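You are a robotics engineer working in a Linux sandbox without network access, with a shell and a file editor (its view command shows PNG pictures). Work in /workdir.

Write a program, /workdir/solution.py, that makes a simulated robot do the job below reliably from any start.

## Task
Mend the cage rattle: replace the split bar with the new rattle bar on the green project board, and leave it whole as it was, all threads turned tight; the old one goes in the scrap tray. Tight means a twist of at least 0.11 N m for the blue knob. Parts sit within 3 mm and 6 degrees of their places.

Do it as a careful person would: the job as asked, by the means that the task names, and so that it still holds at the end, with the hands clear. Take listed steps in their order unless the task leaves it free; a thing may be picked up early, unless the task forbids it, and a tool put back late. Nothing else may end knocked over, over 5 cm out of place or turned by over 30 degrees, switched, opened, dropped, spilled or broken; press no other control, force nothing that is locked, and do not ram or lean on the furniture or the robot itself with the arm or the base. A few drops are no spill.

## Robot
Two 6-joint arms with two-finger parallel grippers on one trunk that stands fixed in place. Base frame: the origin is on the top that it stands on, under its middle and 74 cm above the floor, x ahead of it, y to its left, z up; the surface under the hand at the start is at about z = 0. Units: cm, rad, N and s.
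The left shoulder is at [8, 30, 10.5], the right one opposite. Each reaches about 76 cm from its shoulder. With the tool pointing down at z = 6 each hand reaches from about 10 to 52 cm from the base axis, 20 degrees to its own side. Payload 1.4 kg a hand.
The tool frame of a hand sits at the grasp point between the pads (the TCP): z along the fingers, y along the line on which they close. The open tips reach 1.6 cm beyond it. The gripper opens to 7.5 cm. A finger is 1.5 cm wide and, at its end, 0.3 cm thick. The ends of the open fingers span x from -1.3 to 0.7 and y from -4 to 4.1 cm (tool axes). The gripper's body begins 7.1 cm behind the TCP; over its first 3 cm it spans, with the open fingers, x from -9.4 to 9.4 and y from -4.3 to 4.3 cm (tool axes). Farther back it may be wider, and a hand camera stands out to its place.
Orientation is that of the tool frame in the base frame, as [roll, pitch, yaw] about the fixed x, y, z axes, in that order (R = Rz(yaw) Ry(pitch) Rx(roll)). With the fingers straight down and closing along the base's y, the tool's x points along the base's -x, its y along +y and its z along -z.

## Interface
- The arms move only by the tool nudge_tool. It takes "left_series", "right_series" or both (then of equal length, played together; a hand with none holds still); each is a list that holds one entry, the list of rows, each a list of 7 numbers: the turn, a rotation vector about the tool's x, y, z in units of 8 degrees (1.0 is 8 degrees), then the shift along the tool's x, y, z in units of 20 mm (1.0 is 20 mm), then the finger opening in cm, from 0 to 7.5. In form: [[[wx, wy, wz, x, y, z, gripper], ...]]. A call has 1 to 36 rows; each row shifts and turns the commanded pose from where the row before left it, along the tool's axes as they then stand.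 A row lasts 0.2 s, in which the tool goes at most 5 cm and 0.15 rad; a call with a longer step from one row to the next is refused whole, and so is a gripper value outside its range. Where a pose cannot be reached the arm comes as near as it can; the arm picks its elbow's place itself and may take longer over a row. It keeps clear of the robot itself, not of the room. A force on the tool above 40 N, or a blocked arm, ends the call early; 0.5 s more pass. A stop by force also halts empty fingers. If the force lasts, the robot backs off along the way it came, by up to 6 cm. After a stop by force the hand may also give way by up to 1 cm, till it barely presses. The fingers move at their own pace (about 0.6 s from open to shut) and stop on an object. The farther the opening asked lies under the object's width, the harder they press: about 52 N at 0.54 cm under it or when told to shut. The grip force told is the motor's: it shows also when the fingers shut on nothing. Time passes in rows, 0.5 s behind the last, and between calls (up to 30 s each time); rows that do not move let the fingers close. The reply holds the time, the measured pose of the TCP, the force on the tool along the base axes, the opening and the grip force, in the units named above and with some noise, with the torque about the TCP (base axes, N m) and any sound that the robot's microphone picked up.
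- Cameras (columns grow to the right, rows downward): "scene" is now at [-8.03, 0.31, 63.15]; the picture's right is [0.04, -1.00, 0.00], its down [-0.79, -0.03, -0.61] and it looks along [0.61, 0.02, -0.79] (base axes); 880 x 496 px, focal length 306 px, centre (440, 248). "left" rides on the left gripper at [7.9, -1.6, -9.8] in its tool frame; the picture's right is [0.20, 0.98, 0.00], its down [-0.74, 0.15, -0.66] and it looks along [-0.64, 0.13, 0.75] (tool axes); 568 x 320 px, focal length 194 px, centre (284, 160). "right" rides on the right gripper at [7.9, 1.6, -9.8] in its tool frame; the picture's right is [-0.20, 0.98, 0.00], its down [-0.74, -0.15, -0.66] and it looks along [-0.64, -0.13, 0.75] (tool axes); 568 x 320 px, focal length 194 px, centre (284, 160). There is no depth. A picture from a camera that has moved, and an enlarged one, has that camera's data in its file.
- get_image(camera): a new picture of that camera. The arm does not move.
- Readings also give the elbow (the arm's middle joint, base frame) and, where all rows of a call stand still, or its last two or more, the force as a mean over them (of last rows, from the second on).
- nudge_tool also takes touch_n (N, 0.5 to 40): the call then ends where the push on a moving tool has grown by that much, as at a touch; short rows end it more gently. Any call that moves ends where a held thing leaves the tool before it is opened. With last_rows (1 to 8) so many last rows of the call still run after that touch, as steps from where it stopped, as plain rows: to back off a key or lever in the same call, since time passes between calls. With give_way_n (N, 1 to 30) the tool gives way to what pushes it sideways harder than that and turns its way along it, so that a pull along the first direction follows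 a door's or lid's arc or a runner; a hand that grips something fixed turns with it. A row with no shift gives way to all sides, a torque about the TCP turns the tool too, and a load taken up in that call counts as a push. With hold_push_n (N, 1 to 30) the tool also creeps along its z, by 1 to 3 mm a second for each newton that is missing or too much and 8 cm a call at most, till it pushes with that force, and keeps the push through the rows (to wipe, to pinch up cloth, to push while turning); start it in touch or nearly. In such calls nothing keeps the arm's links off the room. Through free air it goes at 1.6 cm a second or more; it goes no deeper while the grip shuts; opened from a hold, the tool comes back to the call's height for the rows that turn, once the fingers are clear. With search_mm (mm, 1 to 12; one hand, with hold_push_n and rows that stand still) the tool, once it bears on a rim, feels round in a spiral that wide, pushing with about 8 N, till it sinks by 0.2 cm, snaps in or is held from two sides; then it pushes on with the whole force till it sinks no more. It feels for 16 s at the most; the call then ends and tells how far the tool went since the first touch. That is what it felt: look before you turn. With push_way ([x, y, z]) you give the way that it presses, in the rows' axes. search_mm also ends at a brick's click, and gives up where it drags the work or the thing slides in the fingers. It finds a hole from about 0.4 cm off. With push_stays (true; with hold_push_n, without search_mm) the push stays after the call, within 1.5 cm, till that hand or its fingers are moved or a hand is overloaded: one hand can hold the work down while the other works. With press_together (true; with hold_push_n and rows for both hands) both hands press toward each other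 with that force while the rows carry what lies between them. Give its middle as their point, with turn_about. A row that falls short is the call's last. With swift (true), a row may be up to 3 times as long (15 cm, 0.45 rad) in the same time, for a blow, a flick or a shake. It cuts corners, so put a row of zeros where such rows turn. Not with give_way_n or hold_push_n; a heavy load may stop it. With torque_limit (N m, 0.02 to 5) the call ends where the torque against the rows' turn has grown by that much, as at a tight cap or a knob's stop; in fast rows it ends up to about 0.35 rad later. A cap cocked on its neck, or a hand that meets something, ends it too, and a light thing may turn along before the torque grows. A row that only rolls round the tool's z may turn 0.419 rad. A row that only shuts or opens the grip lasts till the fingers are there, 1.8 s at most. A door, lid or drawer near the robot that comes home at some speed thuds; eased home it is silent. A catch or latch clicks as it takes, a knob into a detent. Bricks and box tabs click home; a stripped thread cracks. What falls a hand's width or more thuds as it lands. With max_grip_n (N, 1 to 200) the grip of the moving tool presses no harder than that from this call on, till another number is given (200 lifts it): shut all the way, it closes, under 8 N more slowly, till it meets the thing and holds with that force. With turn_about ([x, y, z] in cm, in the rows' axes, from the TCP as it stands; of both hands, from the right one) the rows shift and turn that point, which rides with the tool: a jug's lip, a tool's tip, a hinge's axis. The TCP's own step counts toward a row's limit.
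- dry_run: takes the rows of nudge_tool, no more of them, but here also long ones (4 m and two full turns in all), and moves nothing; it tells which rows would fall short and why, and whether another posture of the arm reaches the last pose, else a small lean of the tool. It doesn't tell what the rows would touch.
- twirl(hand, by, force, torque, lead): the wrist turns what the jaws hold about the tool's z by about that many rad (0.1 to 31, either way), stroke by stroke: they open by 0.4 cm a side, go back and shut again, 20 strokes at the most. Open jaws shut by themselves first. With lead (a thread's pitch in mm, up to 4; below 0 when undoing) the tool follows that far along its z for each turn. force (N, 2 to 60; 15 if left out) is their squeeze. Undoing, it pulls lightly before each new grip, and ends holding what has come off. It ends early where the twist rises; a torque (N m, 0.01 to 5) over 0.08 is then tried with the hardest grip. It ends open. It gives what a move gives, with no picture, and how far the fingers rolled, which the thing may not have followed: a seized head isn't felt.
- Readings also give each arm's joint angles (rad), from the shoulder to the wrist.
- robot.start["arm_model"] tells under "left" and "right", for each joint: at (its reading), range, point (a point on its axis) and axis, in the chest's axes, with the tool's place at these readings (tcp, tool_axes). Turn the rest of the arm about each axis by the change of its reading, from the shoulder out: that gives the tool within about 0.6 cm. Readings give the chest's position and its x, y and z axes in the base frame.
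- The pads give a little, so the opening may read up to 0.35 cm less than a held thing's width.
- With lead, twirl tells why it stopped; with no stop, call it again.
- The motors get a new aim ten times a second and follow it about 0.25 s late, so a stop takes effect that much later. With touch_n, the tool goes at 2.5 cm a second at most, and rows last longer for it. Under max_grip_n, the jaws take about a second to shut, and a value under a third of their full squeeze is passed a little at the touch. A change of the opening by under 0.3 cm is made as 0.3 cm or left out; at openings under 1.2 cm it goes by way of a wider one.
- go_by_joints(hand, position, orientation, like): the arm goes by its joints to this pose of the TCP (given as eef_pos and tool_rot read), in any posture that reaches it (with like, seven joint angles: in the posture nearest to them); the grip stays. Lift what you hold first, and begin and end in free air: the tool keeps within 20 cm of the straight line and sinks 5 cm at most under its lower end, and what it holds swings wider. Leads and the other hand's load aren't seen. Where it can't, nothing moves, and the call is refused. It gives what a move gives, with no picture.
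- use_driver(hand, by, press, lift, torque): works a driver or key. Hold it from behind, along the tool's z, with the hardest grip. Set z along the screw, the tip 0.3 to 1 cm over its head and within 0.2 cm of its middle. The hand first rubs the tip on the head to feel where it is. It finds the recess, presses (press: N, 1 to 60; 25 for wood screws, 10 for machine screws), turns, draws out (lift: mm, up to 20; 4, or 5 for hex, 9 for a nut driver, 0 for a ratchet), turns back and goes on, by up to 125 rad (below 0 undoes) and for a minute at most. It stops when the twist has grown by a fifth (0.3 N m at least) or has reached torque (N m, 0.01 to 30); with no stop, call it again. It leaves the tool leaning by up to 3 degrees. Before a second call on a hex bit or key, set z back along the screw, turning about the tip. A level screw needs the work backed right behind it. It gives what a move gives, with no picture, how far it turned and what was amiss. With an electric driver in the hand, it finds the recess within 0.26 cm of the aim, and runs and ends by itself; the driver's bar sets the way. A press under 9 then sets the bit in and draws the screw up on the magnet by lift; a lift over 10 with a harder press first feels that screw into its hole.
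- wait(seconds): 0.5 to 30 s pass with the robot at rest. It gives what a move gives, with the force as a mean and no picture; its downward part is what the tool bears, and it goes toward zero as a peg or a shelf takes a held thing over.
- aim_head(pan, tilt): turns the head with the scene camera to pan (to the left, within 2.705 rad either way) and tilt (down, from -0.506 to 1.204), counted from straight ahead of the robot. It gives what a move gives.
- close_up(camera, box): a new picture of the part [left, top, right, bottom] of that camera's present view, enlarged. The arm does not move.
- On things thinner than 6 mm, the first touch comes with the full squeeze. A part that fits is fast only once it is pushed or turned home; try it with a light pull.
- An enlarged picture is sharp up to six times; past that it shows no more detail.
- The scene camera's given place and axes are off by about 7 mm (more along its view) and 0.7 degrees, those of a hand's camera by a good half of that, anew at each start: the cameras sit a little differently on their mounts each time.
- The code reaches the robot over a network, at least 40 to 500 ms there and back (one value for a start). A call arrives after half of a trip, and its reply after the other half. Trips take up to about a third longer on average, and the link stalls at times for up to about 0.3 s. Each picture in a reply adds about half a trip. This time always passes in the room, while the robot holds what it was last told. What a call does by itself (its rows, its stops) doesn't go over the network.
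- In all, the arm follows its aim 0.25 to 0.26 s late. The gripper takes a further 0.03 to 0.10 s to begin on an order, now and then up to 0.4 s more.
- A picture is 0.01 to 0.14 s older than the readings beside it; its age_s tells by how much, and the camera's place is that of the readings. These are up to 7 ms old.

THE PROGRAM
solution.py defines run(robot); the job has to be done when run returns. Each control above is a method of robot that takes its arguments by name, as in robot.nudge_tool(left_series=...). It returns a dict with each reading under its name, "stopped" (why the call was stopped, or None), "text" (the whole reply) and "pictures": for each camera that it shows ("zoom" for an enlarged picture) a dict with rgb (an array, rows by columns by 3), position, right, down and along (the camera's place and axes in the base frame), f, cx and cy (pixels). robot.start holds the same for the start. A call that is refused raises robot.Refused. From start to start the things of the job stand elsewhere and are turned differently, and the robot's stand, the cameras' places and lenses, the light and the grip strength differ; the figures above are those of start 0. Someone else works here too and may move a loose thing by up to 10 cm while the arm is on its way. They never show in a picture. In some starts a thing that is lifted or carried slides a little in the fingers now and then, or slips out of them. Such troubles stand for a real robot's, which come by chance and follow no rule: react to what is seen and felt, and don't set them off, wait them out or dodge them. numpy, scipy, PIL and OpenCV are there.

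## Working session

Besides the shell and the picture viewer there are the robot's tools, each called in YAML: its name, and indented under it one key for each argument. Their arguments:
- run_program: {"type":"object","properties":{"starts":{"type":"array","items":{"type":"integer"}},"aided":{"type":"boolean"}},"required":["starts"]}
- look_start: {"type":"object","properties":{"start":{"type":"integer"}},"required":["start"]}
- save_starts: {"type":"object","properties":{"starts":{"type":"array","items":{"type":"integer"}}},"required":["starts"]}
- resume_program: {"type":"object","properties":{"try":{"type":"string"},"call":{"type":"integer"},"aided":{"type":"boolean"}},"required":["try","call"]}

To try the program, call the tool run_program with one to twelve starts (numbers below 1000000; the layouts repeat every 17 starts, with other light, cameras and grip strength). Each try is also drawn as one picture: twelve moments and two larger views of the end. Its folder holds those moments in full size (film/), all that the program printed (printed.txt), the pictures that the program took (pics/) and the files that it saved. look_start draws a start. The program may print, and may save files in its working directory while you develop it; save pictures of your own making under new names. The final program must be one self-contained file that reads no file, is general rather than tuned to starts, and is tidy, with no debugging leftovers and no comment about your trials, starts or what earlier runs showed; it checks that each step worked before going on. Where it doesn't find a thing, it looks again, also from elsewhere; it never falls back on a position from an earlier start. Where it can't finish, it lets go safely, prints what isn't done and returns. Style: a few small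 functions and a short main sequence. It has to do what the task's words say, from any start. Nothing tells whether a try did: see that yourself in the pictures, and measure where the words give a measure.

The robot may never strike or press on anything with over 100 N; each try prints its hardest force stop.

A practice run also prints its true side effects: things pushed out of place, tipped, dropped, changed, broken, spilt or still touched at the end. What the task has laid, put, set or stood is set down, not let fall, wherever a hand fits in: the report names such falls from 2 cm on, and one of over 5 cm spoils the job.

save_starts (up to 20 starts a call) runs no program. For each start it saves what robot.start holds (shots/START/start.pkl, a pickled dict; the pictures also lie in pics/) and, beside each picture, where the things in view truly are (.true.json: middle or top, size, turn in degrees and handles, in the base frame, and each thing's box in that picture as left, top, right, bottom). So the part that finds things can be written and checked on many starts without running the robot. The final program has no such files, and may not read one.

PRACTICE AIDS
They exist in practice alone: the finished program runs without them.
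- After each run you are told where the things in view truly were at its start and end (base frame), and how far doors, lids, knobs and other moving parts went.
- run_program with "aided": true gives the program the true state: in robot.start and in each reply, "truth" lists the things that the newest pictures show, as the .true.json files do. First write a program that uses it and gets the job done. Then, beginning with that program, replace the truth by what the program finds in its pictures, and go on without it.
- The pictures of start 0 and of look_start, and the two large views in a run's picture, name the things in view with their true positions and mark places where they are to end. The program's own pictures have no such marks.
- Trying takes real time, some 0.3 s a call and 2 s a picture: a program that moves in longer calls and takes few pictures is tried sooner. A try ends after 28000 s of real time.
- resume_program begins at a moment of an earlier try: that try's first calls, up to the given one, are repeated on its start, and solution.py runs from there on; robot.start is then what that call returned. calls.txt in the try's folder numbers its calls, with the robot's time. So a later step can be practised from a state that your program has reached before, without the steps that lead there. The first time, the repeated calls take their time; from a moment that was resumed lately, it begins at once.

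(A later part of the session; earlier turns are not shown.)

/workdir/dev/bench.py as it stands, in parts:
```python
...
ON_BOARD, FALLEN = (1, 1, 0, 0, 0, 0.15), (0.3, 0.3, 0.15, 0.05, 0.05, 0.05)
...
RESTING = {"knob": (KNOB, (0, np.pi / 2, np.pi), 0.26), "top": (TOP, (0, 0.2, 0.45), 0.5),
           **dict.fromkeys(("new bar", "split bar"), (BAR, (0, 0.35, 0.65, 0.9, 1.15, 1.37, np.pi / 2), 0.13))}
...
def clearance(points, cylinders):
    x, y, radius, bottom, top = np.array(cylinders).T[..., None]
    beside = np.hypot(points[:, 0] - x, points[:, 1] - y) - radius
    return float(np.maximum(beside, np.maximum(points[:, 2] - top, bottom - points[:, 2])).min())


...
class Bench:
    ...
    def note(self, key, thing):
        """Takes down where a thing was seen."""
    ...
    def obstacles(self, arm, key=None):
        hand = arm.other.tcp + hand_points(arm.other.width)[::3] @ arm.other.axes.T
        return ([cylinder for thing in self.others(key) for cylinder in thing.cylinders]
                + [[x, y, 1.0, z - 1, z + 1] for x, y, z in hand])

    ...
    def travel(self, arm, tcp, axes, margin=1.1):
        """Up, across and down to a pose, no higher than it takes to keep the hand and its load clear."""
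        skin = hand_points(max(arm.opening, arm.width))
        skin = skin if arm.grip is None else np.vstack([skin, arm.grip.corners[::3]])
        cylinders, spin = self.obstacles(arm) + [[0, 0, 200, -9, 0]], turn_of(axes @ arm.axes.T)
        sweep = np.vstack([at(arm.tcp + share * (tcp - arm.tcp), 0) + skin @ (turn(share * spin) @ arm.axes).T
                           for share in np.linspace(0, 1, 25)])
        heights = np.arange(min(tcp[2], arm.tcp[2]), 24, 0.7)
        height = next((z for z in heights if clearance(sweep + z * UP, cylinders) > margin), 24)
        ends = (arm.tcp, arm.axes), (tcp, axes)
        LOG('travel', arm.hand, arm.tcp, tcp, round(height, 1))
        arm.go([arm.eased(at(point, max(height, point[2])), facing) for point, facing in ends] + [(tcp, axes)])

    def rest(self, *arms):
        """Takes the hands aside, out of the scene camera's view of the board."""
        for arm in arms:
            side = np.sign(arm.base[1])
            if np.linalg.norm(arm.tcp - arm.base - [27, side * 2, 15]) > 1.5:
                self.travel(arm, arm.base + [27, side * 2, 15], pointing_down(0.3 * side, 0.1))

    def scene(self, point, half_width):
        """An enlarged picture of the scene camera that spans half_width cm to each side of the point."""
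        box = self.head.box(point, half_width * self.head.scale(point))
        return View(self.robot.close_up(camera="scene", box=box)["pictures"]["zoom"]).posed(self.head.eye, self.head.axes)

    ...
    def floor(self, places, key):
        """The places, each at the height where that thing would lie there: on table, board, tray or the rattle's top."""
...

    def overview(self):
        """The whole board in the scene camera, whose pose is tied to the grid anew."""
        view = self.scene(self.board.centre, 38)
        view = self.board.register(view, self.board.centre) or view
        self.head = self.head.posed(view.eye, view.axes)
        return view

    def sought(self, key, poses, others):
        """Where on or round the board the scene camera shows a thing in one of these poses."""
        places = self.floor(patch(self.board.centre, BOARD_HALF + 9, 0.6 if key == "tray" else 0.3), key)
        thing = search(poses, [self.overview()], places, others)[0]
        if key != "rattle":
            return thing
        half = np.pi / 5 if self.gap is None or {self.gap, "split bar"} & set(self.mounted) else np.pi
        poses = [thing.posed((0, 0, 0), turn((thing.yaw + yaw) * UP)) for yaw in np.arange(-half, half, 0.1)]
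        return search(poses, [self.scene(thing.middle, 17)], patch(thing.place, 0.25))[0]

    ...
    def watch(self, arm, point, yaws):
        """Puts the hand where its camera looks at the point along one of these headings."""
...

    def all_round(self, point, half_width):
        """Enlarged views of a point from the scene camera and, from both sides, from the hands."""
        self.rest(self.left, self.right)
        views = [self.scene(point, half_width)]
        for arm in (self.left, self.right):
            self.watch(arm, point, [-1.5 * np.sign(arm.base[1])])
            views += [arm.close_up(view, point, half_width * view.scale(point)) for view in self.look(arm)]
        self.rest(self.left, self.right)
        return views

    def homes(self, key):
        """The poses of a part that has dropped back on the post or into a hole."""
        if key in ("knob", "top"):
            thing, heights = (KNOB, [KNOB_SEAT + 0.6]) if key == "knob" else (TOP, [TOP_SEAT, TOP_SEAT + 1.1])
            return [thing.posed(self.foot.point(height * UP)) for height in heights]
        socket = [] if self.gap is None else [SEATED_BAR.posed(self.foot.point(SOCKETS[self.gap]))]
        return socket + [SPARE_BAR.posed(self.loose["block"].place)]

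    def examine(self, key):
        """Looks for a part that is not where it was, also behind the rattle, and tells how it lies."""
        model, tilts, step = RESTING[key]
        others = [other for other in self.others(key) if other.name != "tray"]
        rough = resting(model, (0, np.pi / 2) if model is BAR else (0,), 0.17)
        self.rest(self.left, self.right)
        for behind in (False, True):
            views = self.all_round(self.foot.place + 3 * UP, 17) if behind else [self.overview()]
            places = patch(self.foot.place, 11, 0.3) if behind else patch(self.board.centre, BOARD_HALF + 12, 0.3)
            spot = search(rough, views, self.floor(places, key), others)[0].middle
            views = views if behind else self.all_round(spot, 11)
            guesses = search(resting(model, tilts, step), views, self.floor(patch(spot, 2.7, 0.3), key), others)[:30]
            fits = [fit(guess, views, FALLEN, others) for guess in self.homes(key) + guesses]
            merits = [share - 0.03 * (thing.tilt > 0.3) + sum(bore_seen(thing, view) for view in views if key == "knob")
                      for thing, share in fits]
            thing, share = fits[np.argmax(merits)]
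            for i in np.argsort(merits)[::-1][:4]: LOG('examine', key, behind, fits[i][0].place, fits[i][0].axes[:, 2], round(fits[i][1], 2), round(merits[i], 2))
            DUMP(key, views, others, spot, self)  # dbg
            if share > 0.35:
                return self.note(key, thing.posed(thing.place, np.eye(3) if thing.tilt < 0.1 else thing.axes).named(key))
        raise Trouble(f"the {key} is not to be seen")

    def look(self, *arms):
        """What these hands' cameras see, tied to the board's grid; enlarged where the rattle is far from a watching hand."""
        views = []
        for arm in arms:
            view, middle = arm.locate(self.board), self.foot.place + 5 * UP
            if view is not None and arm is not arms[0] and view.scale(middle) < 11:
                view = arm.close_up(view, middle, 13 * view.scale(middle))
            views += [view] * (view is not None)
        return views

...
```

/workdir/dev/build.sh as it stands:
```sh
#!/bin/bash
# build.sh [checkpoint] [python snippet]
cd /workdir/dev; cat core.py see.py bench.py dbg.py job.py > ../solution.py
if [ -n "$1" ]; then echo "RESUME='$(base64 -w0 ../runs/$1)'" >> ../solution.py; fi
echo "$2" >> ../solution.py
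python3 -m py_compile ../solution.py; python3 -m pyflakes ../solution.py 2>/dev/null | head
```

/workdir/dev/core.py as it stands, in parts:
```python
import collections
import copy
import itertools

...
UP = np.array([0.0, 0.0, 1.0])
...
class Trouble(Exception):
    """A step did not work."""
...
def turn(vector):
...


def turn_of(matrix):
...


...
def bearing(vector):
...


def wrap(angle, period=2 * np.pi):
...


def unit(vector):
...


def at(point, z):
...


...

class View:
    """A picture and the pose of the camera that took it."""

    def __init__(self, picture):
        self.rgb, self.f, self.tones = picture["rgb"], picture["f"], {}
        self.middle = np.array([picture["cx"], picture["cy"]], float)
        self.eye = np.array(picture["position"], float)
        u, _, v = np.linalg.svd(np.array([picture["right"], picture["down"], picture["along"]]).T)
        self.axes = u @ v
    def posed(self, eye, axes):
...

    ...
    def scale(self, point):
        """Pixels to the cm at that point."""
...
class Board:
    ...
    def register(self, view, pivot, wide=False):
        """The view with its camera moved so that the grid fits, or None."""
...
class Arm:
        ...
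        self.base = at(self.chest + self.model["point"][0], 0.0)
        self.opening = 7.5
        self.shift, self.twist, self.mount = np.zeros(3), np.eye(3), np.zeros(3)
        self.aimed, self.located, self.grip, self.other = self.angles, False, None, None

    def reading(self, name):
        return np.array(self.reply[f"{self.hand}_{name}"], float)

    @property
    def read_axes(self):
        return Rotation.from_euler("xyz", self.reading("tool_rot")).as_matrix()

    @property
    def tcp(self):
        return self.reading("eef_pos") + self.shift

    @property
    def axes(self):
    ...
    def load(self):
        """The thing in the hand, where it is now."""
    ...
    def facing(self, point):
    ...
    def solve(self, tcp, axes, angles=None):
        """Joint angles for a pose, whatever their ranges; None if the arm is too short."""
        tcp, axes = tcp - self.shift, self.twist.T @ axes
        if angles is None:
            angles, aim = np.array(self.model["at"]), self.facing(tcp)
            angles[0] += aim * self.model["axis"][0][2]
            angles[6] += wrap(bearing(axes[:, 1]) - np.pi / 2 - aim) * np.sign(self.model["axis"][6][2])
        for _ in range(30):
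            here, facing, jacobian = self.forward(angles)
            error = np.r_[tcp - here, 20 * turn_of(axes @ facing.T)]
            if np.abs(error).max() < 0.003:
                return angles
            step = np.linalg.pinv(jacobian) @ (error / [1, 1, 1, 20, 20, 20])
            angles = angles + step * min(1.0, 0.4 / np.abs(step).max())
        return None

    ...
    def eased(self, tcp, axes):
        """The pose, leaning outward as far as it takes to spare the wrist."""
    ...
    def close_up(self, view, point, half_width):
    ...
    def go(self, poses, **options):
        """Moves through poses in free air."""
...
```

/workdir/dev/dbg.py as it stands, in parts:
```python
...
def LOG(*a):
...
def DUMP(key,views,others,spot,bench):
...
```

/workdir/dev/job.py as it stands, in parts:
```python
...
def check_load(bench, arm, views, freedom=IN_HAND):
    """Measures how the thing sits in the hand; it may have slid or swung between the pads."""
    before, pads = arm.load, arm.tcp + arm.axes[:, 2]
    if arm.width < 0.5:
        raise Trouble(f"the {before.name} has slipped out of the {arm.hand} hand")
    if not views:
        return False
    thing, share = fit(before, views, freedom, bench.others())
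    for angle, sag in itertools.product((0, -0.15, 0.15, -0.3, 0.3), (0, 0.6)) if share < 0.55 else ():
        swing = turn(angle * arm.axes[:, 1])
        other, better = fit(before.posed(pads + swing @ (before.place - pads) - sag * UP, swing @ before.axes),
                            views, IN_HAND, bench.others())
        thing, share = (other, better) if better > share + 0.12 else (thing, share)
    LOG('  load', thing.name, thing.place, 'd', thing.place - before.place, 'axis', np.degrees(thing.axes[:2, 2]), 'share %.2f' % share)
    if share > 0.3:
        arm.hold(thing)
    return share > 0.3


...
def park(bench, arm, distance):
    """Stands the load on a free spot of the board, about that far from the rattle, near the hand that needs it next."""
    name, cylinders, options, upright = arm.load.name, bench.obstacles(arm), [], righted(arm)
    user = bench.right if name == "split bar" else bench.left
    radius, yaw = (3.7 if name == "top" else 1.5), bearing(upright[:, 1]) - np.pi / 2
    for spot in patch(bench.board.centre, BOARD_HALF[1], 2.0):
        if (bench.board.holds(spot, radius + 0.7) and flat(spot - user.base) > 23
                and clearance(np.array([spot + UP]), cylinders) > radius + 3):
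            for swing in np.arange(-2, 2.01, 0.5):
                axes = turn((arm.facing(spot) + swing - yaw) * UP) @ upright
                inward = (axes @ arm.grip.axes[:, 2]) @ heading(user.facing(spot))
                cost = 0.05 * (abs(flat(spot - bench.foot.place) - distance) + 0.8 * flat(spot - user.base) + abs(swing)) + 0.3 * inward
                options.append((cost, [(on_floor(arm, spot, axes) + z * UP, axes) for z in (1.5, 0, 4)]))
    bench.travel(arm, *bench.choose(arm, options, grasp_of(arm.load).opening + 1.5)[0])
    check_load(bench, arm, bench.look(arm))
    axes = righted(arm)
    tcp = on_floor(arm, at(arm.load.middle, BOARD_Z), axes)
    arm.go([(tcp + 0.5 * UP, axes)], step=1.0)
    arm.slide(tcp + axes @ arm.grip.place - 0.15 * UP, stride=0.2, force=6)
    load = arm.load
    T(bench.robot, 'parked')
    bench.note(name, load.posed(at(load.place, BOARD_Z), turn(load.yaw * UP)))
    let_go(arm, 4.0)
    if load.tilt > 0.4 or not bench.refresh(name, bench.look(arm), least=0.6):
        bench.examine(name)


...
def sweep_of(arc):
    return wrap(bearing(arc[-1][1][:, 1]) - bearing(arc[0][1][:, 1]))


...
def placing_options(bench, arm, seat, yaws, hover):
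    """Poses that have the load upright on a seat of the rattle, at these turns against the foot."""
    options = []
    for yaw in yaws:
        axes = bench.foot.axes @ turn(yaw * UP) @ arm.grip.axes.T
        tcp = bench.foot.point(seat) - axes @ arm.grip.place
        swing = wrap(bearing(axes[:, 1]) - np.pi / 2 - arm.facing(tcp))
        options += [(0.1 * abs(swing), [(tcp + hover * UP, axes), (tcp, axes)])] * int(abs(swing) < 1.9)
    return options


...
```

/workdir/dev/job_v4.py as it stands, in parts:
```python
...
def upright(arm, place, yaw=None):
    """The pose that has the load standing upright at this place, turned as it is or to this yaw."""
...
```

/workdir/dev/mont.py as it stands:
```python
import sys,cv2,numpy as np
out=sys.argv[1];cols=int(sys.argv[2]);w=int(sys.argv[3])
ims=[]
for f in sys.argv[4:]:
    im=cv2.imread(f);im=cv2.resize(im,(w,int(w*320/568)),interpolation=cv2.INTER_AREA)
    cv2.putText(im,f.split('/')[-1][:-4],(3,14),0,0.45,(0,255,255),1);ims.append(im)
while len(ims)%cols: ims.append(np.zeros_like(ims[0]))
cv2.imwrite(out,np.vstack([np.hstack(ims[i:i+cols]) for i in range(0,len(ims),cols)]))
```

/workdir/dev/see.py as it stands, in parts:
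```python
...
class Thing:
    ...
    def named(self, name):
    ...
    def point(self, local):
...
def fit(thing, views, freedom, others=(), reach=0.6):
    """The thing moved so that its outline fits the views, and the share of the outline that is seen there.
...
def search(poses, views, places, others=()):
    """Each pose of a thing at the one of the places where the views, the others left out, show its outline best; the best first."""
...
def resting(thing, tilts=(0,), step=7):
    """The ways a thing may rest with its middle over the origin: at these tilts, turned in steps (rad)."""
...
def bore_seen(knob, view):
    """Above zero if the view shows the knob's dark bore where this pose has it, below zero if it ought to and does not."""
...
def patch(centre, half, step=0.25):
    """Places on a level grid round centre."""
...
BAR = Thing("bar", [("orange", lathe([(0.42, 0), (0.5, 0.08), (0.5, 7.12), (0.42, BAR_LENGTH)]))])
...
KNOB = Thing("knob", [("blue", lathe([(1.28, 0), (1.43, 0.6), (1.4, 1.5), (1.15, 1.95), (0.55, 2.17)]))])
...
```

```bash
cd /workdir; cat > dev/rec.py <<'E'
import re,sys,glob
run=sys.argv[1] if len(sys.argv)>1 and sys.argv[1] else sorted(glob.glob('/workdir/runs/*_start*'))[-1].split('/')[-1]
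name=sys.argv[2] if len(sys.argv)>2 else 'bar'
print('==',run)
for l in open(f'/workdir/runs/{run}/log.txt'):
    l=re.sub(r' +',' ',l.rstrip()).replace('[ ','[').replace(' ]',']').replace('np.float64','').replace('array','')
    if l.startswith(('TRUTH examined','TRUTH parked','TRUTH trouble')):
        items=re.findall(r'([a-z ]+) \[([^]]*)\] y(-?\d+) t(\d+)',l.split(' ',2)[2])
        foot=[[float(x) for x in p.split()] for n,p,y,t in items if n.strip()=='foot']
        def loose(n,p,t):
            q=[float(x) for x in p.split()]
            return not(n.strip()=='bar' and foot and ((q[0]-foot[0][0])**2+(q[1]-foot[0][1])**2)**.5<3 and int(t)<5)
        print(' '.join(l.split(' ')[:2]),'; '.join(f'{n.strip()} [{p}] y{y} t{t}' for n,p,y,t in items if (name in n or 'foot' in n) and loose(n,p,t)))
    elif l.startswith('choose'):
        if 'None' not in l or len(l)>150: print(l[:120])
    elif l.startswith(('examine','TROUBLE',' load','CHECKPOINT','HOME')) or l.startswith('find') and ' 0 [' not in l: print(l[:170])
E
python3 dev/rec.py
```

```text
== 045_start1
choose left new bar (3.55, 0.57, (0.0)) [(([33.5 , 9.68, 11.17]), -36, (0.3)), (([33.5 , 9.68, 7.67]), -36, (0.3))]
TROUBLE fit_new_bar debug drop
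TRUTH trouble bar [54.08 -18.21 0.5] y141 t90; split bar [33.18 -18.31 1.7] y113 t90; foot [33.78 -3.21 5.7] y94 t0
CHECKPOINT trouble0 304
examine new bar False [56.33 -15.48 0.51] [-0.62 -0.78 0.] 0.67 0.64
examine new bar False [56.32 -15.47 0.51] [-0.62 -0.78 0.] 0.67 0.64
examine new bar False [51.82 -21.1 0.52] [0.63 0.78 -0.] 0.67 0.64
examine new bar False [51.84 -21.1 0.52] [0.62 0.78 -0.] 0.67 0.64
TRUTH examined bar [54.08 -18.21 0.5] y141 t90; split bar [33.18 -18.31 1.7] y113 t90; foot [33.78 -3.21 5.7] y94 t0
choose right new bar (4.12, 0.93, (0.77)) [(([51.85, -21.08, 5.18]), 51, (0.65)), (([51.85, -21.08, 1.68]), 51, (0.65))]
choose right new bar (4.12, 0.93, (0.77)) [(([51.85, -21.08, 5.18]), 51, (0.65)), (([51.85, -21.08, 1.68]), 51, (0.65))]
choose right None (3.69, 0.18, (1.71)) [(([40.16, 11.43, 9.37]), -63, (0.92)), (([40.16, 11.43, 7.87]), -63, (0.92)), ((
 load new bar [37.86 13.99 2.35] d [-1.48 1.47 0.52] axis [10.96 -17.99] share 0.91
TRUTH parked bar [39.18 11.69 4.3] y102 t20; split bar [33.18 -18.31 1.7] y113 t90; foot [33.78 -3.21 5.7] y94 t0
choose left new bar (3.55, 0.5, (0.0)) [(([38.4 , 13.34, 11.17]), -27, (0.3)), (([38.4 , 13.34, 7.67]), -27, (0.3))]
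examine new bar False [39.72 11.09 1.32] [-0.55 0.83 0.] 1.0 0.97
examine new bar False [35.74 17.11 1.31] [0.55 -0.83 0.] 1.0 0.97
examine new bar False [39.73 11.1 1.32] [-0.55 0.83 0.] 1.0 0.97
examine new bar False [39.73 11.11 1.32] [-0.56 0.83 0.] 1.0 0.97
TRUTH examined bar [37.68 14.19 1.3] y34 t90; split bar [33.18 -18.31 1.7] y113 t90; foot [33.78 -3.21 5.7] y94 t0
TROUBLE fit_new_bar the new bar has fallen over
TRUTH trouble bar [37.68 14.19 1.3] y34 t90; split bar [33.18 -18.31 1.7] y113 t90; foot [33.78 -3.21 5.7] y94 t0
CHECKPOINT trouble1 375
choose left new bar (3.1, 0.71, (0.76)) [(([35.76, 17.08, 5.97]), -56, (0.65)), (([35.76, 17.08, 2.47]), -56, (0.65))]
choose left new bar (3.1, 0.71, (0.76)) [(([35.76, 17.08, 5.97]), -56, (0.65)), (([35.76, 17.08, 2.47]), -56, (0.65))]
choose left None (3.67, 0.53, (1.71)) [(([39.38, 13.84, 9.04]), 87, (0.91)), (([39.38, 13.84, 7.54]), 87, (0.91)), (([39
 load new bar [38.27 9.94 2.46] d [-0.9 -2.1 0.51] axis [3.94 19.23] share 0.95
TRUTH parked bar [38.78 12.69 4.3] y-111 t19; split bar [33.18 -18.31 1.7] y113 t90; foot [33.78 -3.21 5.7] y94 t0
examine new bar False [39.06 13.42 1.26] [-0.15 -0.99 0.02] 1.0 0.97
examine new bar False [39.05 13.43 1.26] [-0.15 -0.99 0.01] 1.0 0.97
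examine new bar False [39.03 13.45 1.31] [-0.14 -0.99 0.] 1.0 0.97
examine new bar False [39.04 13.45 1.3] [-0.14 -0.99 0.] 1.0 0.97
TRUTH examined bar [38.48 9.89 1.3] y172 t90; split bar [33.18 -18.31 1.7] y113 t90; foot [33.78 -3.21 5.7] y94 t0
choose left new bar (2.08, 0.57, (0.79)) [(([39.04, 13.42, 5.97]), -98, (0.65)), (([39.04, 13.42, 2.47]), -98, (0.65))]
choose left new bar (2.08, 0.57, (0.79)) [(([39.04, 13.42, 5.97]), -98, (0.65)), (([39.04, 13.42, 2.47]), -98, (0.65))]
choose left None (4.04, 0.51, (1.71)) [(([39.69, 13.69, 9.47]), 87, (0.92)), (([39.69, 13.69, 7.97]), 87, (0.92)), (([39
TROUBLE fit_new_bar the left arm was stopped on its way (out of reach)
TRUTH trouble bar [37.18 10.19 8.9] y-3 t100; split bar [33.18 -18.31 1.7] y113 t90; foot [33.78 -3.21 5.7] y94 t0
CHECKPOINT trouble2 436
choose left None (4.04, 0.51, (1.71)) [(([39.69, 13.69, 9.47]), 87, (0.92)), (([39.69, 13.69, 7.97]), 87, (0.92)), (([39
 load new bar [38.59 9.93 1.87] d [-0.78 -2.43 -0.06] axis [4.7 17.03] share 0.90
TRUTH parked bar [39.08 12.39 5.] y-76 t162; split bar [33.18 -18.31 1.7] y113 t90; foot [33.78 -3.21 5.7] y94 t0
examine new bar False [39.31 12.72 1.28] [-0.27 -0.96 0.01] 1.0 0.97
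examine new bar False [37.37 5.82 1.29] [0.27 0.96 0.01] 1.0 0.97
examine new bar False [37.35 5.82 1.32] [0.27 0.96 -0.] 1.0 0.97
examine new bar False [39.31 12.74 1.31] [-0.27 -0.96 0.] 1.0 0.97
TRUTH examined bar [38.28 9.29 1.3] y-16 t90; split bar [33.18 -18.31 1.7] y113 t90; foot [33.78 -3.21 5.7] y94 t0
choose left new bar (1.94, 0.45, (0.8)) [(([39.31, 12.72, 5.97]), -106, (0.65)), (([39.31, 12.72, 2.47]), -106, (0.65))]
choose left new bar (1.94, 0.45, (0.8)) [(([39.31, 12.72, 5.97]), -106, (0.65)), (([39.31, 12.72, 2.47]), -106, (0.65))]
choose left None (4.03, 0.51, (1.71)) [(([39.47, 13.77, 9.46]), 87, (0.92)), (([39.47, 13.77, 7.96]), 87, (0.92)), (([39
TROUBLE fit_new_bar the left arm was stopped on its way (out of reach)
TRUTH trouble bar [37.48 9.69 8.9] y-30 t82; split bar [33.18 -18.31 1.7] y113 t90; foot [33.78 -3.21 5.7] y94 t0
CHECKPOINT trouble3 485
choose left None (4.03, 0.51, (1.71)) [(([39.47, 13.77, 9.46]), 87, (0.92)), (([39.47, 13.77, 7.96]), 87, (0.92)), (([39
 load new bar [38.58 10.38 2.25] d [-0.97 -2.12 0.46] axis [5.2 16.29] share 0.90
TRUTH parked bar [39.18 12.69 4.3] y-109 t18; split bar [33.18 -18.31 1.7] y113 t90; foot [33.78 -3.21 5.7] y94 t0
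choose left new bar (3.55, 0.52, (0.0)) [(([38.64, 11.26, 11.17]), -30, (0.3)), (([38.64, 11.26, 7.67]), -30, (0.3))]
examine new bar False [37.45 6.23 1.29] [0.27 0.96 0.01] 1.0 0.97
examine new bar False [37.46 6.22 1.28] [0.26 0.96 0.01] 1.0 0.97
examine new bar False [39.38 13.15 1.31] [-0.27 -0.96 0.] 1.0 0.97
examine new bar False [39.39 13.15 1.31] [-0.27 -0.96 0.] 1.0 0.97
TRUTH examined bar [38.38 9.69 1.3] y164 t90; split bar [33.18 -18.31 1.7] y113 t90; foot [33.78 -3.21 5.7] y94 t0
TROUBLE fit_new_bar the new bar has fallen over
TRUTH trouble bar [38.38 9.69 1.3] y164 t90; split bar [33.18 -18.31 1.7] y113 t90; foot [33.78 -3.21 5.7] y94 t0
CHECKPOINT trouble4 523
choose left new bar (2.21, 0.44, (0.8)) [(([39.4 , 13.14, 5.97]), -106, (0.65)), (([39.4 , 13.14, 2.47]), -106, (0.65))]
choose left new bar (2.21, 0.44, (0.8)) [(([39.4 , 13.14, 5.97]), -106, (0.65)), (([39.4 , 13.14, 2.47]), -106, (0.65))]
choose left None (3.97, 0.51, (1.71)) [(([39.33, 13.78, 9.41]), 87, (0.92)), (([39.33, 13.78, 7.91]), 87, (0.92)), (([39
TROUBLE fit_new_bar the left arm was stopped on its way (out of reach)
TRUTH trouble bar [37.88 9.99 8.3] y123 t97; split bar [33.18 -18.31 1.7] y113 t90; foot [33.78 -3.21 5.7] y94 t0
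CHECKPOINT trouble5 548
choose left None (3.97, 0.51, (1.71)) [(([39.33, 13.78, 9.41]), 87, (0.92)), (([39.33, 13.78, 7.91]), 87, (0.92)), (([39
 load new bar [38.67 10.17 1.57] d [-0.99 -2.41 -0.07] axis [3.9 16.97] share 0.93
TRUTH parked bar [38.98 12.69 4.8] y-46 t162; split bar [33.18 -18.31 1.7] y113 t90; foot [33.78 -3.21 5.7] y94 t0
choose left new bar (3.55, 0.52, (0.0)) [(([38.57, 11.38, 11.17]), -30, (0.3)), (([38.57, 11.38, 7.67]), -30, (0.3))]
examine new bar False [37.61 6.04 1.25] [0.22 0.98 0.01] 1.0 0.97
examine new bar False [37.63 6.07 1.24] [0.22 0.98 0.01] 1.0 0.97
examine new bar False [39.2 13.1 1.26] [-0.22 -0.98 0.] 1.0 0.97
examine new bar False [39.21 13.1 1.25] [-0.22 -0.98 0.] 1.0 0.97
TRUTH examined bar [38.28 9.59 1.3] y-13 t90; split bar [33.18 -18.31 1.7] y113 t90; foot [33.78 -3.21 5.7] y94 t0
TROUBLE fit_new_bar the new bar has fallen over
TRUTH trouble bar [38.28 9.59 1.3] y-13 t90; split bar [33.18 -18.31 1.7] y113 t90; foot [33.78 -3.21 5.7] y94 t0
CHECKPOINT trouble6 585
choose left new bar (2.04, 0.5, (0.8)) [(([39.21, 13.09, 5.91]), -103, (0.65)), (([39.21, 13.09, 2.41]), -103, (0.65))]
choose left new bar (2.04, 0.5, (0.8)) [(([39.21, 13.09, 5.91]), -103, (0.65)), (([39.21, 13.09, 2.41]), -103, (0.65))]
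choose left None (3.95, 0.51, (1.71)) [(([39.54, 13.8 , 9.37]), 87, (0.92)), (([39.54, 13.8 , 7.87]), 87, (0.92)), (([39
TROUBLE fit_new_bar the left arm was stopped on its way (out of reach)
TRUTH trouble bar [37.58 9.89 8.4] y116 t81; split bar [33.18 -18.41 1.7] y113 t90; foot [33.78 -3.21 5.7] y94 t0
CHECKPOINT trouble7 608
choose left None (3.95, 0.51, (1.71)) [(([39.54, 13.8 , 9.37]), 87, (0.92)), (([39.54, 13.8 , 7.87]), 87, (0.92)), (([39
 load new bar [38.67 10.25 1.67] d [-0.86 -2.34 -0.08] axis [4.74 16.73] share 0.91
TRUTH parked bar [39.28 12.69 4.9] y-46 t18; split bar [33.18 -18.41 1.7] y113 t90; foot [33.78 -3.21 5.7] y94 t0
examine new bar False [39.5 13.16 1.26] [-0.27 -0.96 0.01] 1.0 0.97
examine new bar False [39.49 13.17 1.27] [-0.27 -0.96 0.01] 1.0 0.97
examine new bar False [37.59 6.23 1.3] [0.26 0.97 0.] 1.0 0.97
examine new bar False [39.46 13.16 1.3] [-0.26 -0.97 0.] 1.0 0.97
TRUTH examined bar [38.48 9.69 1.3] y-15 t90; split bar [33.18 -18.41 1.7] y113 t90; foot [33.78 -3.21 5.7] y94 t0
```

```bash
cd /workdir; grep -n -B6 -A8 "load new bar \[38.27" runs/045_start1/log.txt | sed -E 's/ +/ /g' | cut -c1-170; grep -n -B4 -m1 "TROUBLE fit_new_bar the left arm" runs/045_start1/log.txt | sed -E 's/ +/ /g' | cut -c1-600; ls runs/045_start1/pics | grep left | grep png | tr '\n' ' '
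```

```text
207-l t 780.0 p [36.48 16.79 4.86] yaw -56 z [ 0.35 -0.5 ] F [ 2.9 0.4 -0.3] M [-0.06 -0.07 -0.02] w 0.86 32.6 oF [-1.2, 0.7, -0.2]
208- slide [-0.14 -0.01 -0.11]
209-choose left None (3.67, 0.53, np.float64(1.71)) [(array([39.38, 13.84, 9.04]), 87, np.float64(0.91)), (array([39.38, 13.84, 7.54]), 87, np.float64(0.91)), (array([39.
210-travel left [36.48 16.79 4.86] [39.38 13.84 9.04] 8.4
211-l t 787.4 p [39.36 13.94 8.85] yaw 87 z [-0.03 -0.78] F [ 1.3 0.2 -1.7] M [ 0.09 0. -0.01] w 0.86 32.9 oF [-0.4, 0.3, -0.4]
212- register [-0.42 -0.59 -0.17] [-1.04 0.42 -1.16] 1972 0.74
213: load new bar [38.27 9.94 2.46] d [-0.9 -2.1 0.51] axis [ 3.94 19.23] share 0.95
214-l t 790.4 p [38.68 12.31 8.51] yaw 86 z [ 0. -0.55] F [ 1.8 0.2 -1.3] M [-0.06 -0.03 -0.02] w 0.86 32.2 oF [-1.0, -0.8, 0.6]
215- slide [ 0.03 -0. -0.83]
216-l t 792.0 p [38.73 12.33 8.37] yaw 86 z [-0. -0.55] F [ 0.7 -0.6 0.9] M [-0.06 0.06 -0.05] w 0.86 32.9 oF [-1.0, -0.4, -0.1]
217- slide [ 0. -0.02 -0.69]
218-l t 793.5 p [38.73 12.26 8.18] yaw 86 z [ 0. -0.55] F [1. 0.7 1. ] M [-0.04 0.04 -0.02] w 0.86 32.2 oF [-0.7, 0.1, 0.5]
219- slide [-0.03 0.05 -0.5 ]
220-l t 795.1 p [38.75 12.26 8.04] yaw 86 z [ 0. -0.55] F [0.2 0.8 1.5] M [-0.07 0.06 0.02] w 0.86 32.7 oF [-1.4, -0.4, -0.2]
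221- slide [-0.07 0.06 -0.36]
278- slide [ 0.06 0.02 -0.15]
279-choose left None (4.04, 0.51, np.float64(1.71)) [(array([39.69, 13.69, 9.47]), 87, np.float64(0.92)), (array([39.69, 13.69, 7.97]), 87, np.float64(0.92)), (array([39.69, 13.69, 11.97]), 87, np.float64(0.92))]
280-travel left [39.01 13.3 4.77] [39.69 13.69 9.47] 10.4
281-l t 869.3 p [38.92 13.16 10.56] yaw -133 z [ 0.01 -0.63] F [ 4.2 -0.6 1.5] M [0.01 0.07 0. ] w 0.86 24.5 ['left hand out of reach, approached as far as the arm can: row 11 (row 11: joint 6 at its end (1 is at the shoulder); short by 0.1 cm and 0.07 rad)'] oF [-0.3, 0.3, -0.2]
282:TROUBLE fit_new_bar the left arm was stopped on its way (out of reach)
331_left.png 333_left.png 336_left.png 364_left.png 408_left.png 416_left.png 433_left.png 435_left.png 437_left.png 449_left.png 459_left.png 464_left.png 473_left.png 475_left.png 477_left.png 495_left.png 504_left.png 509_left.png 518_left.png 520_left.png 523_left.png 544_left.png 554_left.png 558_left.png 565_left.png 583_left.png 585_left.png 587_left.png 608_left.png 617_left.png 621_left.png 628_left.png 645_left.png 647_left.png 651_left.png 668_left.png 678_left.png 683_left.png 
```

```bash
cd /workdir; python3 - <<'E'
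import json,glob,numpy as np
from PIL import Image
for f in sorted(glob.glob('runs/045_start1/pics/*left.json'))[:14]:
    j=json.load(open(f)); print(f[-13:],np.round(j['position'],1),np.round(j['along'],2))
E
python3 dev/mont.py dev/v.png 2 700 runs/045_start1/pics/{437,449}_left.png
```

```text
331_left.json [23.6 14.  18.5] [ 0.76 -0.39 -0.52]
333_left.json [23.9 14.5 16.1] [ 0.77 -0.39 -0.51]
336_left.json [23.7 14.4 14.7] [ 0.77 -0.38 -0.51]
364_left.json [49.5 13.  14.6] [ 0.25 -0.96 -0.11]
408_left.json [28.3 16.6 19.6] [ 0.8  -0.27 -0.53]
416_left.json [33.5 40.9 14.9] [ 0.25 -0.96 -0.11]
433_left.json [27.  26.9  9.2] [ 0.68 -0.7  -0.22]
435_left.json [27.1 26.2  6.9] [ 0.67 -0.72 -0.19]
437_left.json [27.  26.3  5.6] [ 0.67 -0.72 -0.19]
449_left.json [40.8 17.5 21.2] [-0.15 -0.24 -0.96]
459_left.json [40.1 12.2 24.4] [-0.1   0.1  -0.99]
464_left.json [34.6 37.6 15.7] [ 0.26 -0.96 -0.14]
473_left.json [38.7 26.5  9. ] [ 0.03 -0.98 -0.2 ]
475_left.json [38.6 26.   6.8] [ 0.03 -0.98 -0.2 ]
```

View /workdir/dev/v.png

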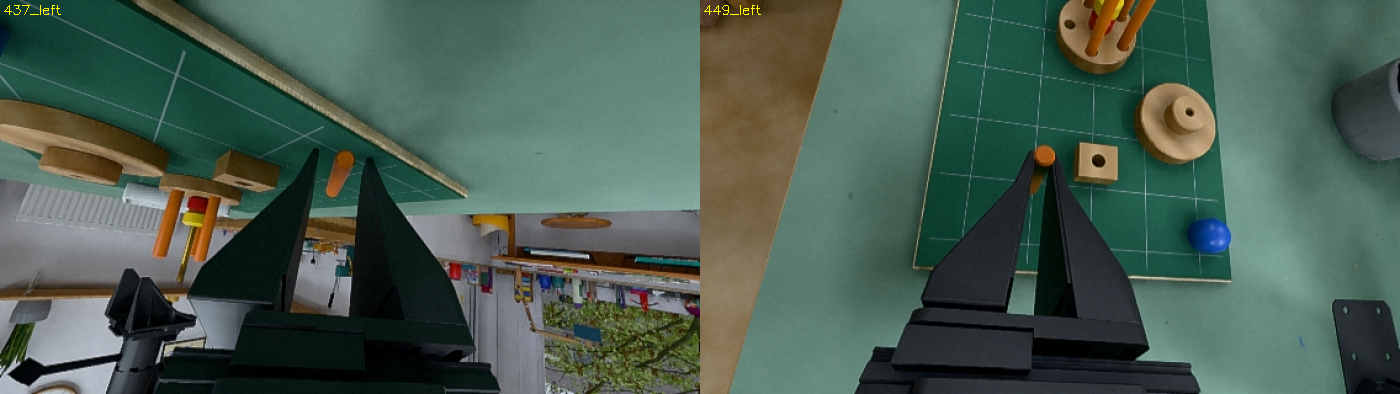

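```bash
cd /workdir; ls shots | tr '\n' ' '; ls shots/1/pics; python3 dev/mont.py dev/v.png 3 600 $(for s in 0 1 2 4 5 9; do ls shots/$s/pics/*scene.png | head -1; done)
```

```text
0 1 10 11 12 13 14 15 16 2 3 4 5 6 7 8 9 000_left.json
000_left.png
000_left.true.json
000_right.json
000_right.png
000_right.true.json
000_scene.json
000_scene.png
000_scene.true.json
```

View /workdir/dev/v.png

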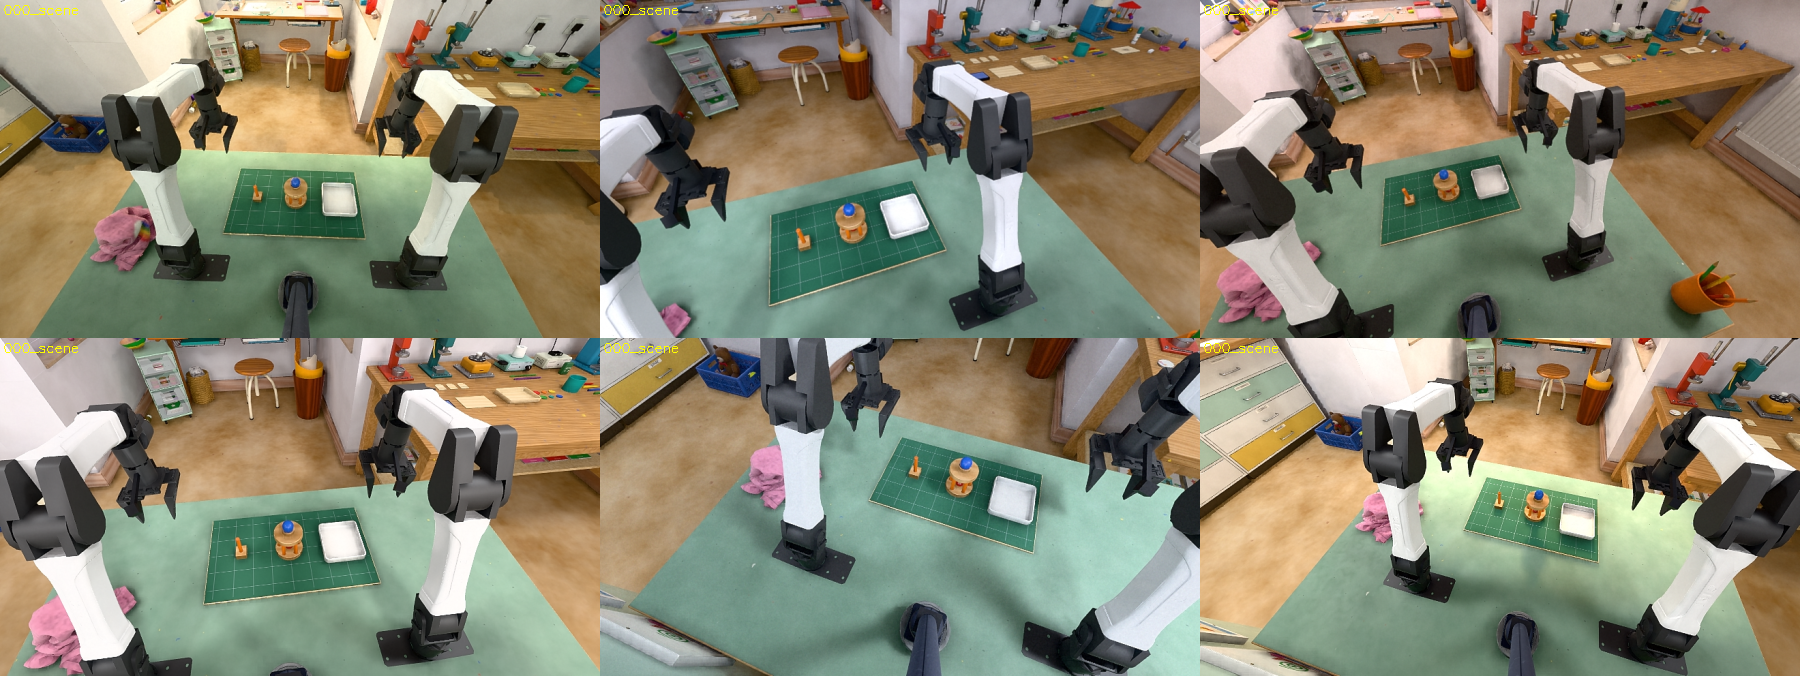

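```bash
cd /workdir/dev; python3 - <<'E'
c=open('core.py').read()
c=c.replace('''    @property
    def angles(self):''','''    def toward(self, tcp, axes, share):
        """The pose that share of the way to this one, the tool turning round by way of straight ahead."""
        yaws = [self.facing(point) + wrap(yaw_of(way) - self.facing(point)) for point, way in ((self.tcp, self.axes), (tcp, axes))]
        first, last = turn(-yaws[0] * UP) @ self.axes, turn(-yaws[1] * UP) @ axes
        leaning = turn(share * turn_of(last @ first.T)) @ first
        return self.tcp + share * (tcp - self.tcp), turn(np.interp(share, (0, 1), yaws) * UP) @ leaning

    @property
    def angles(self):''')
c=c.replace('''class View:''','''def yaw_of(axes):
    """The heading of a tool, as pointing_down takes it."""
    return bearing(axes[:, 1]) - np.pi / 2


class View:''',1)
c=c.replace("wrap(bearing(axes[:, 1]) - np.pi / 2 - aim)","wrap(yaw_of(axes) - aim)")
open('core.py','w').write(c)

b=open('bench.py').read()
i=b.index('        cylinders, spin = self.obstacles(arm)'); k=b.index('    def rest(self')
b=b[:i]+'''        cylinders = self.obstacles(arm) + [[0, 0, 200, -9, 0]]
        way = [arm.toward(tcp, axes, share) for share in np.linspace(0, 1, 25)]
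        sweep = np.vstack([at(point, 0) + skin @ facing.T for point, facing in way])
        heights = np.arange(min(tcp[2], arm.tcp[2]), 24, 0.7)
        height = next((z for z in heights if clearance(sweep + z * UP, cylinders) > margin), 24)
        stride = 24 if np.linalg.norm(turn_of(axes @ arm.axes.T)) < 1 else 4
        LOG('travel', arm.hand, arm.tcp, tcp, round(height, 1))
        arm.go([arm.eased(at(point, max(height, point[2])), facing) for point, facing in way[::stride]] + [(tcp, axes)])

'''+b[k:]
i=b.index('    def overview(self'); k=b.index('    def sought(self')
b=b[:i]+'''    def overview(self, half_width=38):
        """The whole board in the scene camera, whose pose is tied to the grid anew."""
        view = self.scene(self.board.centre, half_width)
        view = self.board.register(view, self.board.centre) or view
        self.head = self.head.posed(view.eye, view.axes)
        return view

'''+b[k:]
i=b.index('    def all_round(self'); k=b.index('    def homes(self')
b=b[:i]+'''    def all_round(self, point, half_width):
        """Enlarged views of a point from the scene camera and, as far as they get there, from the hands on both sides."""
        views = [self.scene(point, half_width)]
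        for arm in (self.left, self.right):
            with contextlib.suppress(Trouble):
                self.watch(arm, point, [-1.5 * np.sign(arm.base[1])])
                views += [arm.close_up(view, point, half_width * view.scale(point)) for view in self.look(arm)]
        self.rest(self.left, self.right)
        return views

'''+b[k:]
i=b.index('    def examine(self'); k=b.index('    def look(self')
b=b[:i]+'''    def examine(self, key):
        """Looks for a part on and round the board, then behind the rattle, then all over the table; tells how it lies."""
        model, tilts, step = RESTING[key]
        others = [other for other in self.others(key) if other.name != "tray"]
        rough = resting(model, (0, np.pi / 2) if model is BAR else (0,), 0.17)
        self.rest(self.left, self.right)
        for half in ((20, 29), None, (27, 45)):
            views = [self.overview(1.3 * half[1])] if half else self.all_round(self.foot.place + 3 * UP, 17)
            places = patch(self.board.centre, half, 0.3) if half else patch(self.foot.place, 11, 0.3)
            guess = search(rough, views, self.floor(places, key), others)[0]
            if half and fit(guess, [self.scene(guess.middle, 11)], ON_BOARD, others)[1] < 0.35:
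                continue
            views = self.all_round(guess.middle, 11) if half else views
            guesses = search(resting(model, tilts, step), views, self.floor(patch(guess.middle, 2.7, 0.3), key), others)
            fits = [fit(pose, views, FALLEN, others) for pose in self.homes(key) + guesses[:30 if model is KNOB else 8]]
            merits = [share - 0.03 * (thing.tilt > 0.3) + sum(bore_seen(thing, view) for view in views if model is KNOB)
                      for thing, share in fits]
            thing, share = fits[np.argmax(merits)]
            for i in np.argsort(merits)[::-1][:3 if model is KNOB else 1]: LOG('examine', key, half, len(views), fits[i][0].middle, fits[i][0].axes[:, 2], round(fits[i][1], 2), round(merits[i], 2))
            DUMP(key, views, others, guess.middle, self)  # dbg
            if share > 0.35:
                return self.note(key, thing.posed(thing.place, np.eye(3) if thing.tilt < 0.1 else thing.axes).named(key))
        raise Trouble(f"the {key} is not to be seen")

'''+b[k:]
open('bench.py','w').write(b)
c=open('core.py').read().replace("import collections\n","import collections\nimport contextlib\n"); open('core.py','w').write(c)

j=open('job.py').read()
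j=j.replace('''    if not views:
        return False
''','''    views = [view for view in views if abs(before.axes[:, 2] @ unit(before.middle - view.eye)) < 0.92]
    if not views:
        return False
''')
j=j.replace("bearing(upright[:, 1]) - np.pi / 2","yaw_of(upright)").replace("wrap(bearing(axes[:, 1]) - np.pi / 2 - arm.facing(tcp))","wrap(yaw_of(axes) - arm.facing(tcp))").replace("wrap(bearing(arc[-1][1][:, 1]) - bearing(arc[0][1][:, 1]))","wrap(yaw_of(arc[-1][1]) - yaw_of(arc[0][1]))")
open('job.py','w').write(j)
E
grep -n "CHECKPOINT trouble0" ../runs/045_start1/log.txt; cd ..; dev/build.sh 045_start1/ck_trouble0.pkl 'UPSET=True; STOP=1'; grep -c "" runs/045_start1/calls.txt; sed -n '1,3p;300,306p' runs/045_start1/calls.txt
```

```text
43:CHECKPOINT trouble0 304
639
1 2.2 s nudge_tool
2 2.6 s get_image
3 3.2 s close_up
300 574.3 s nudge_tool
301 576.9 s nudge_tool
302 578.2 s nudge_tool
303 581.6 s nudge_tool
304 581.9 s get_image
305 583.5 s nudge_tool
306 585.1 s nudge_tool
```

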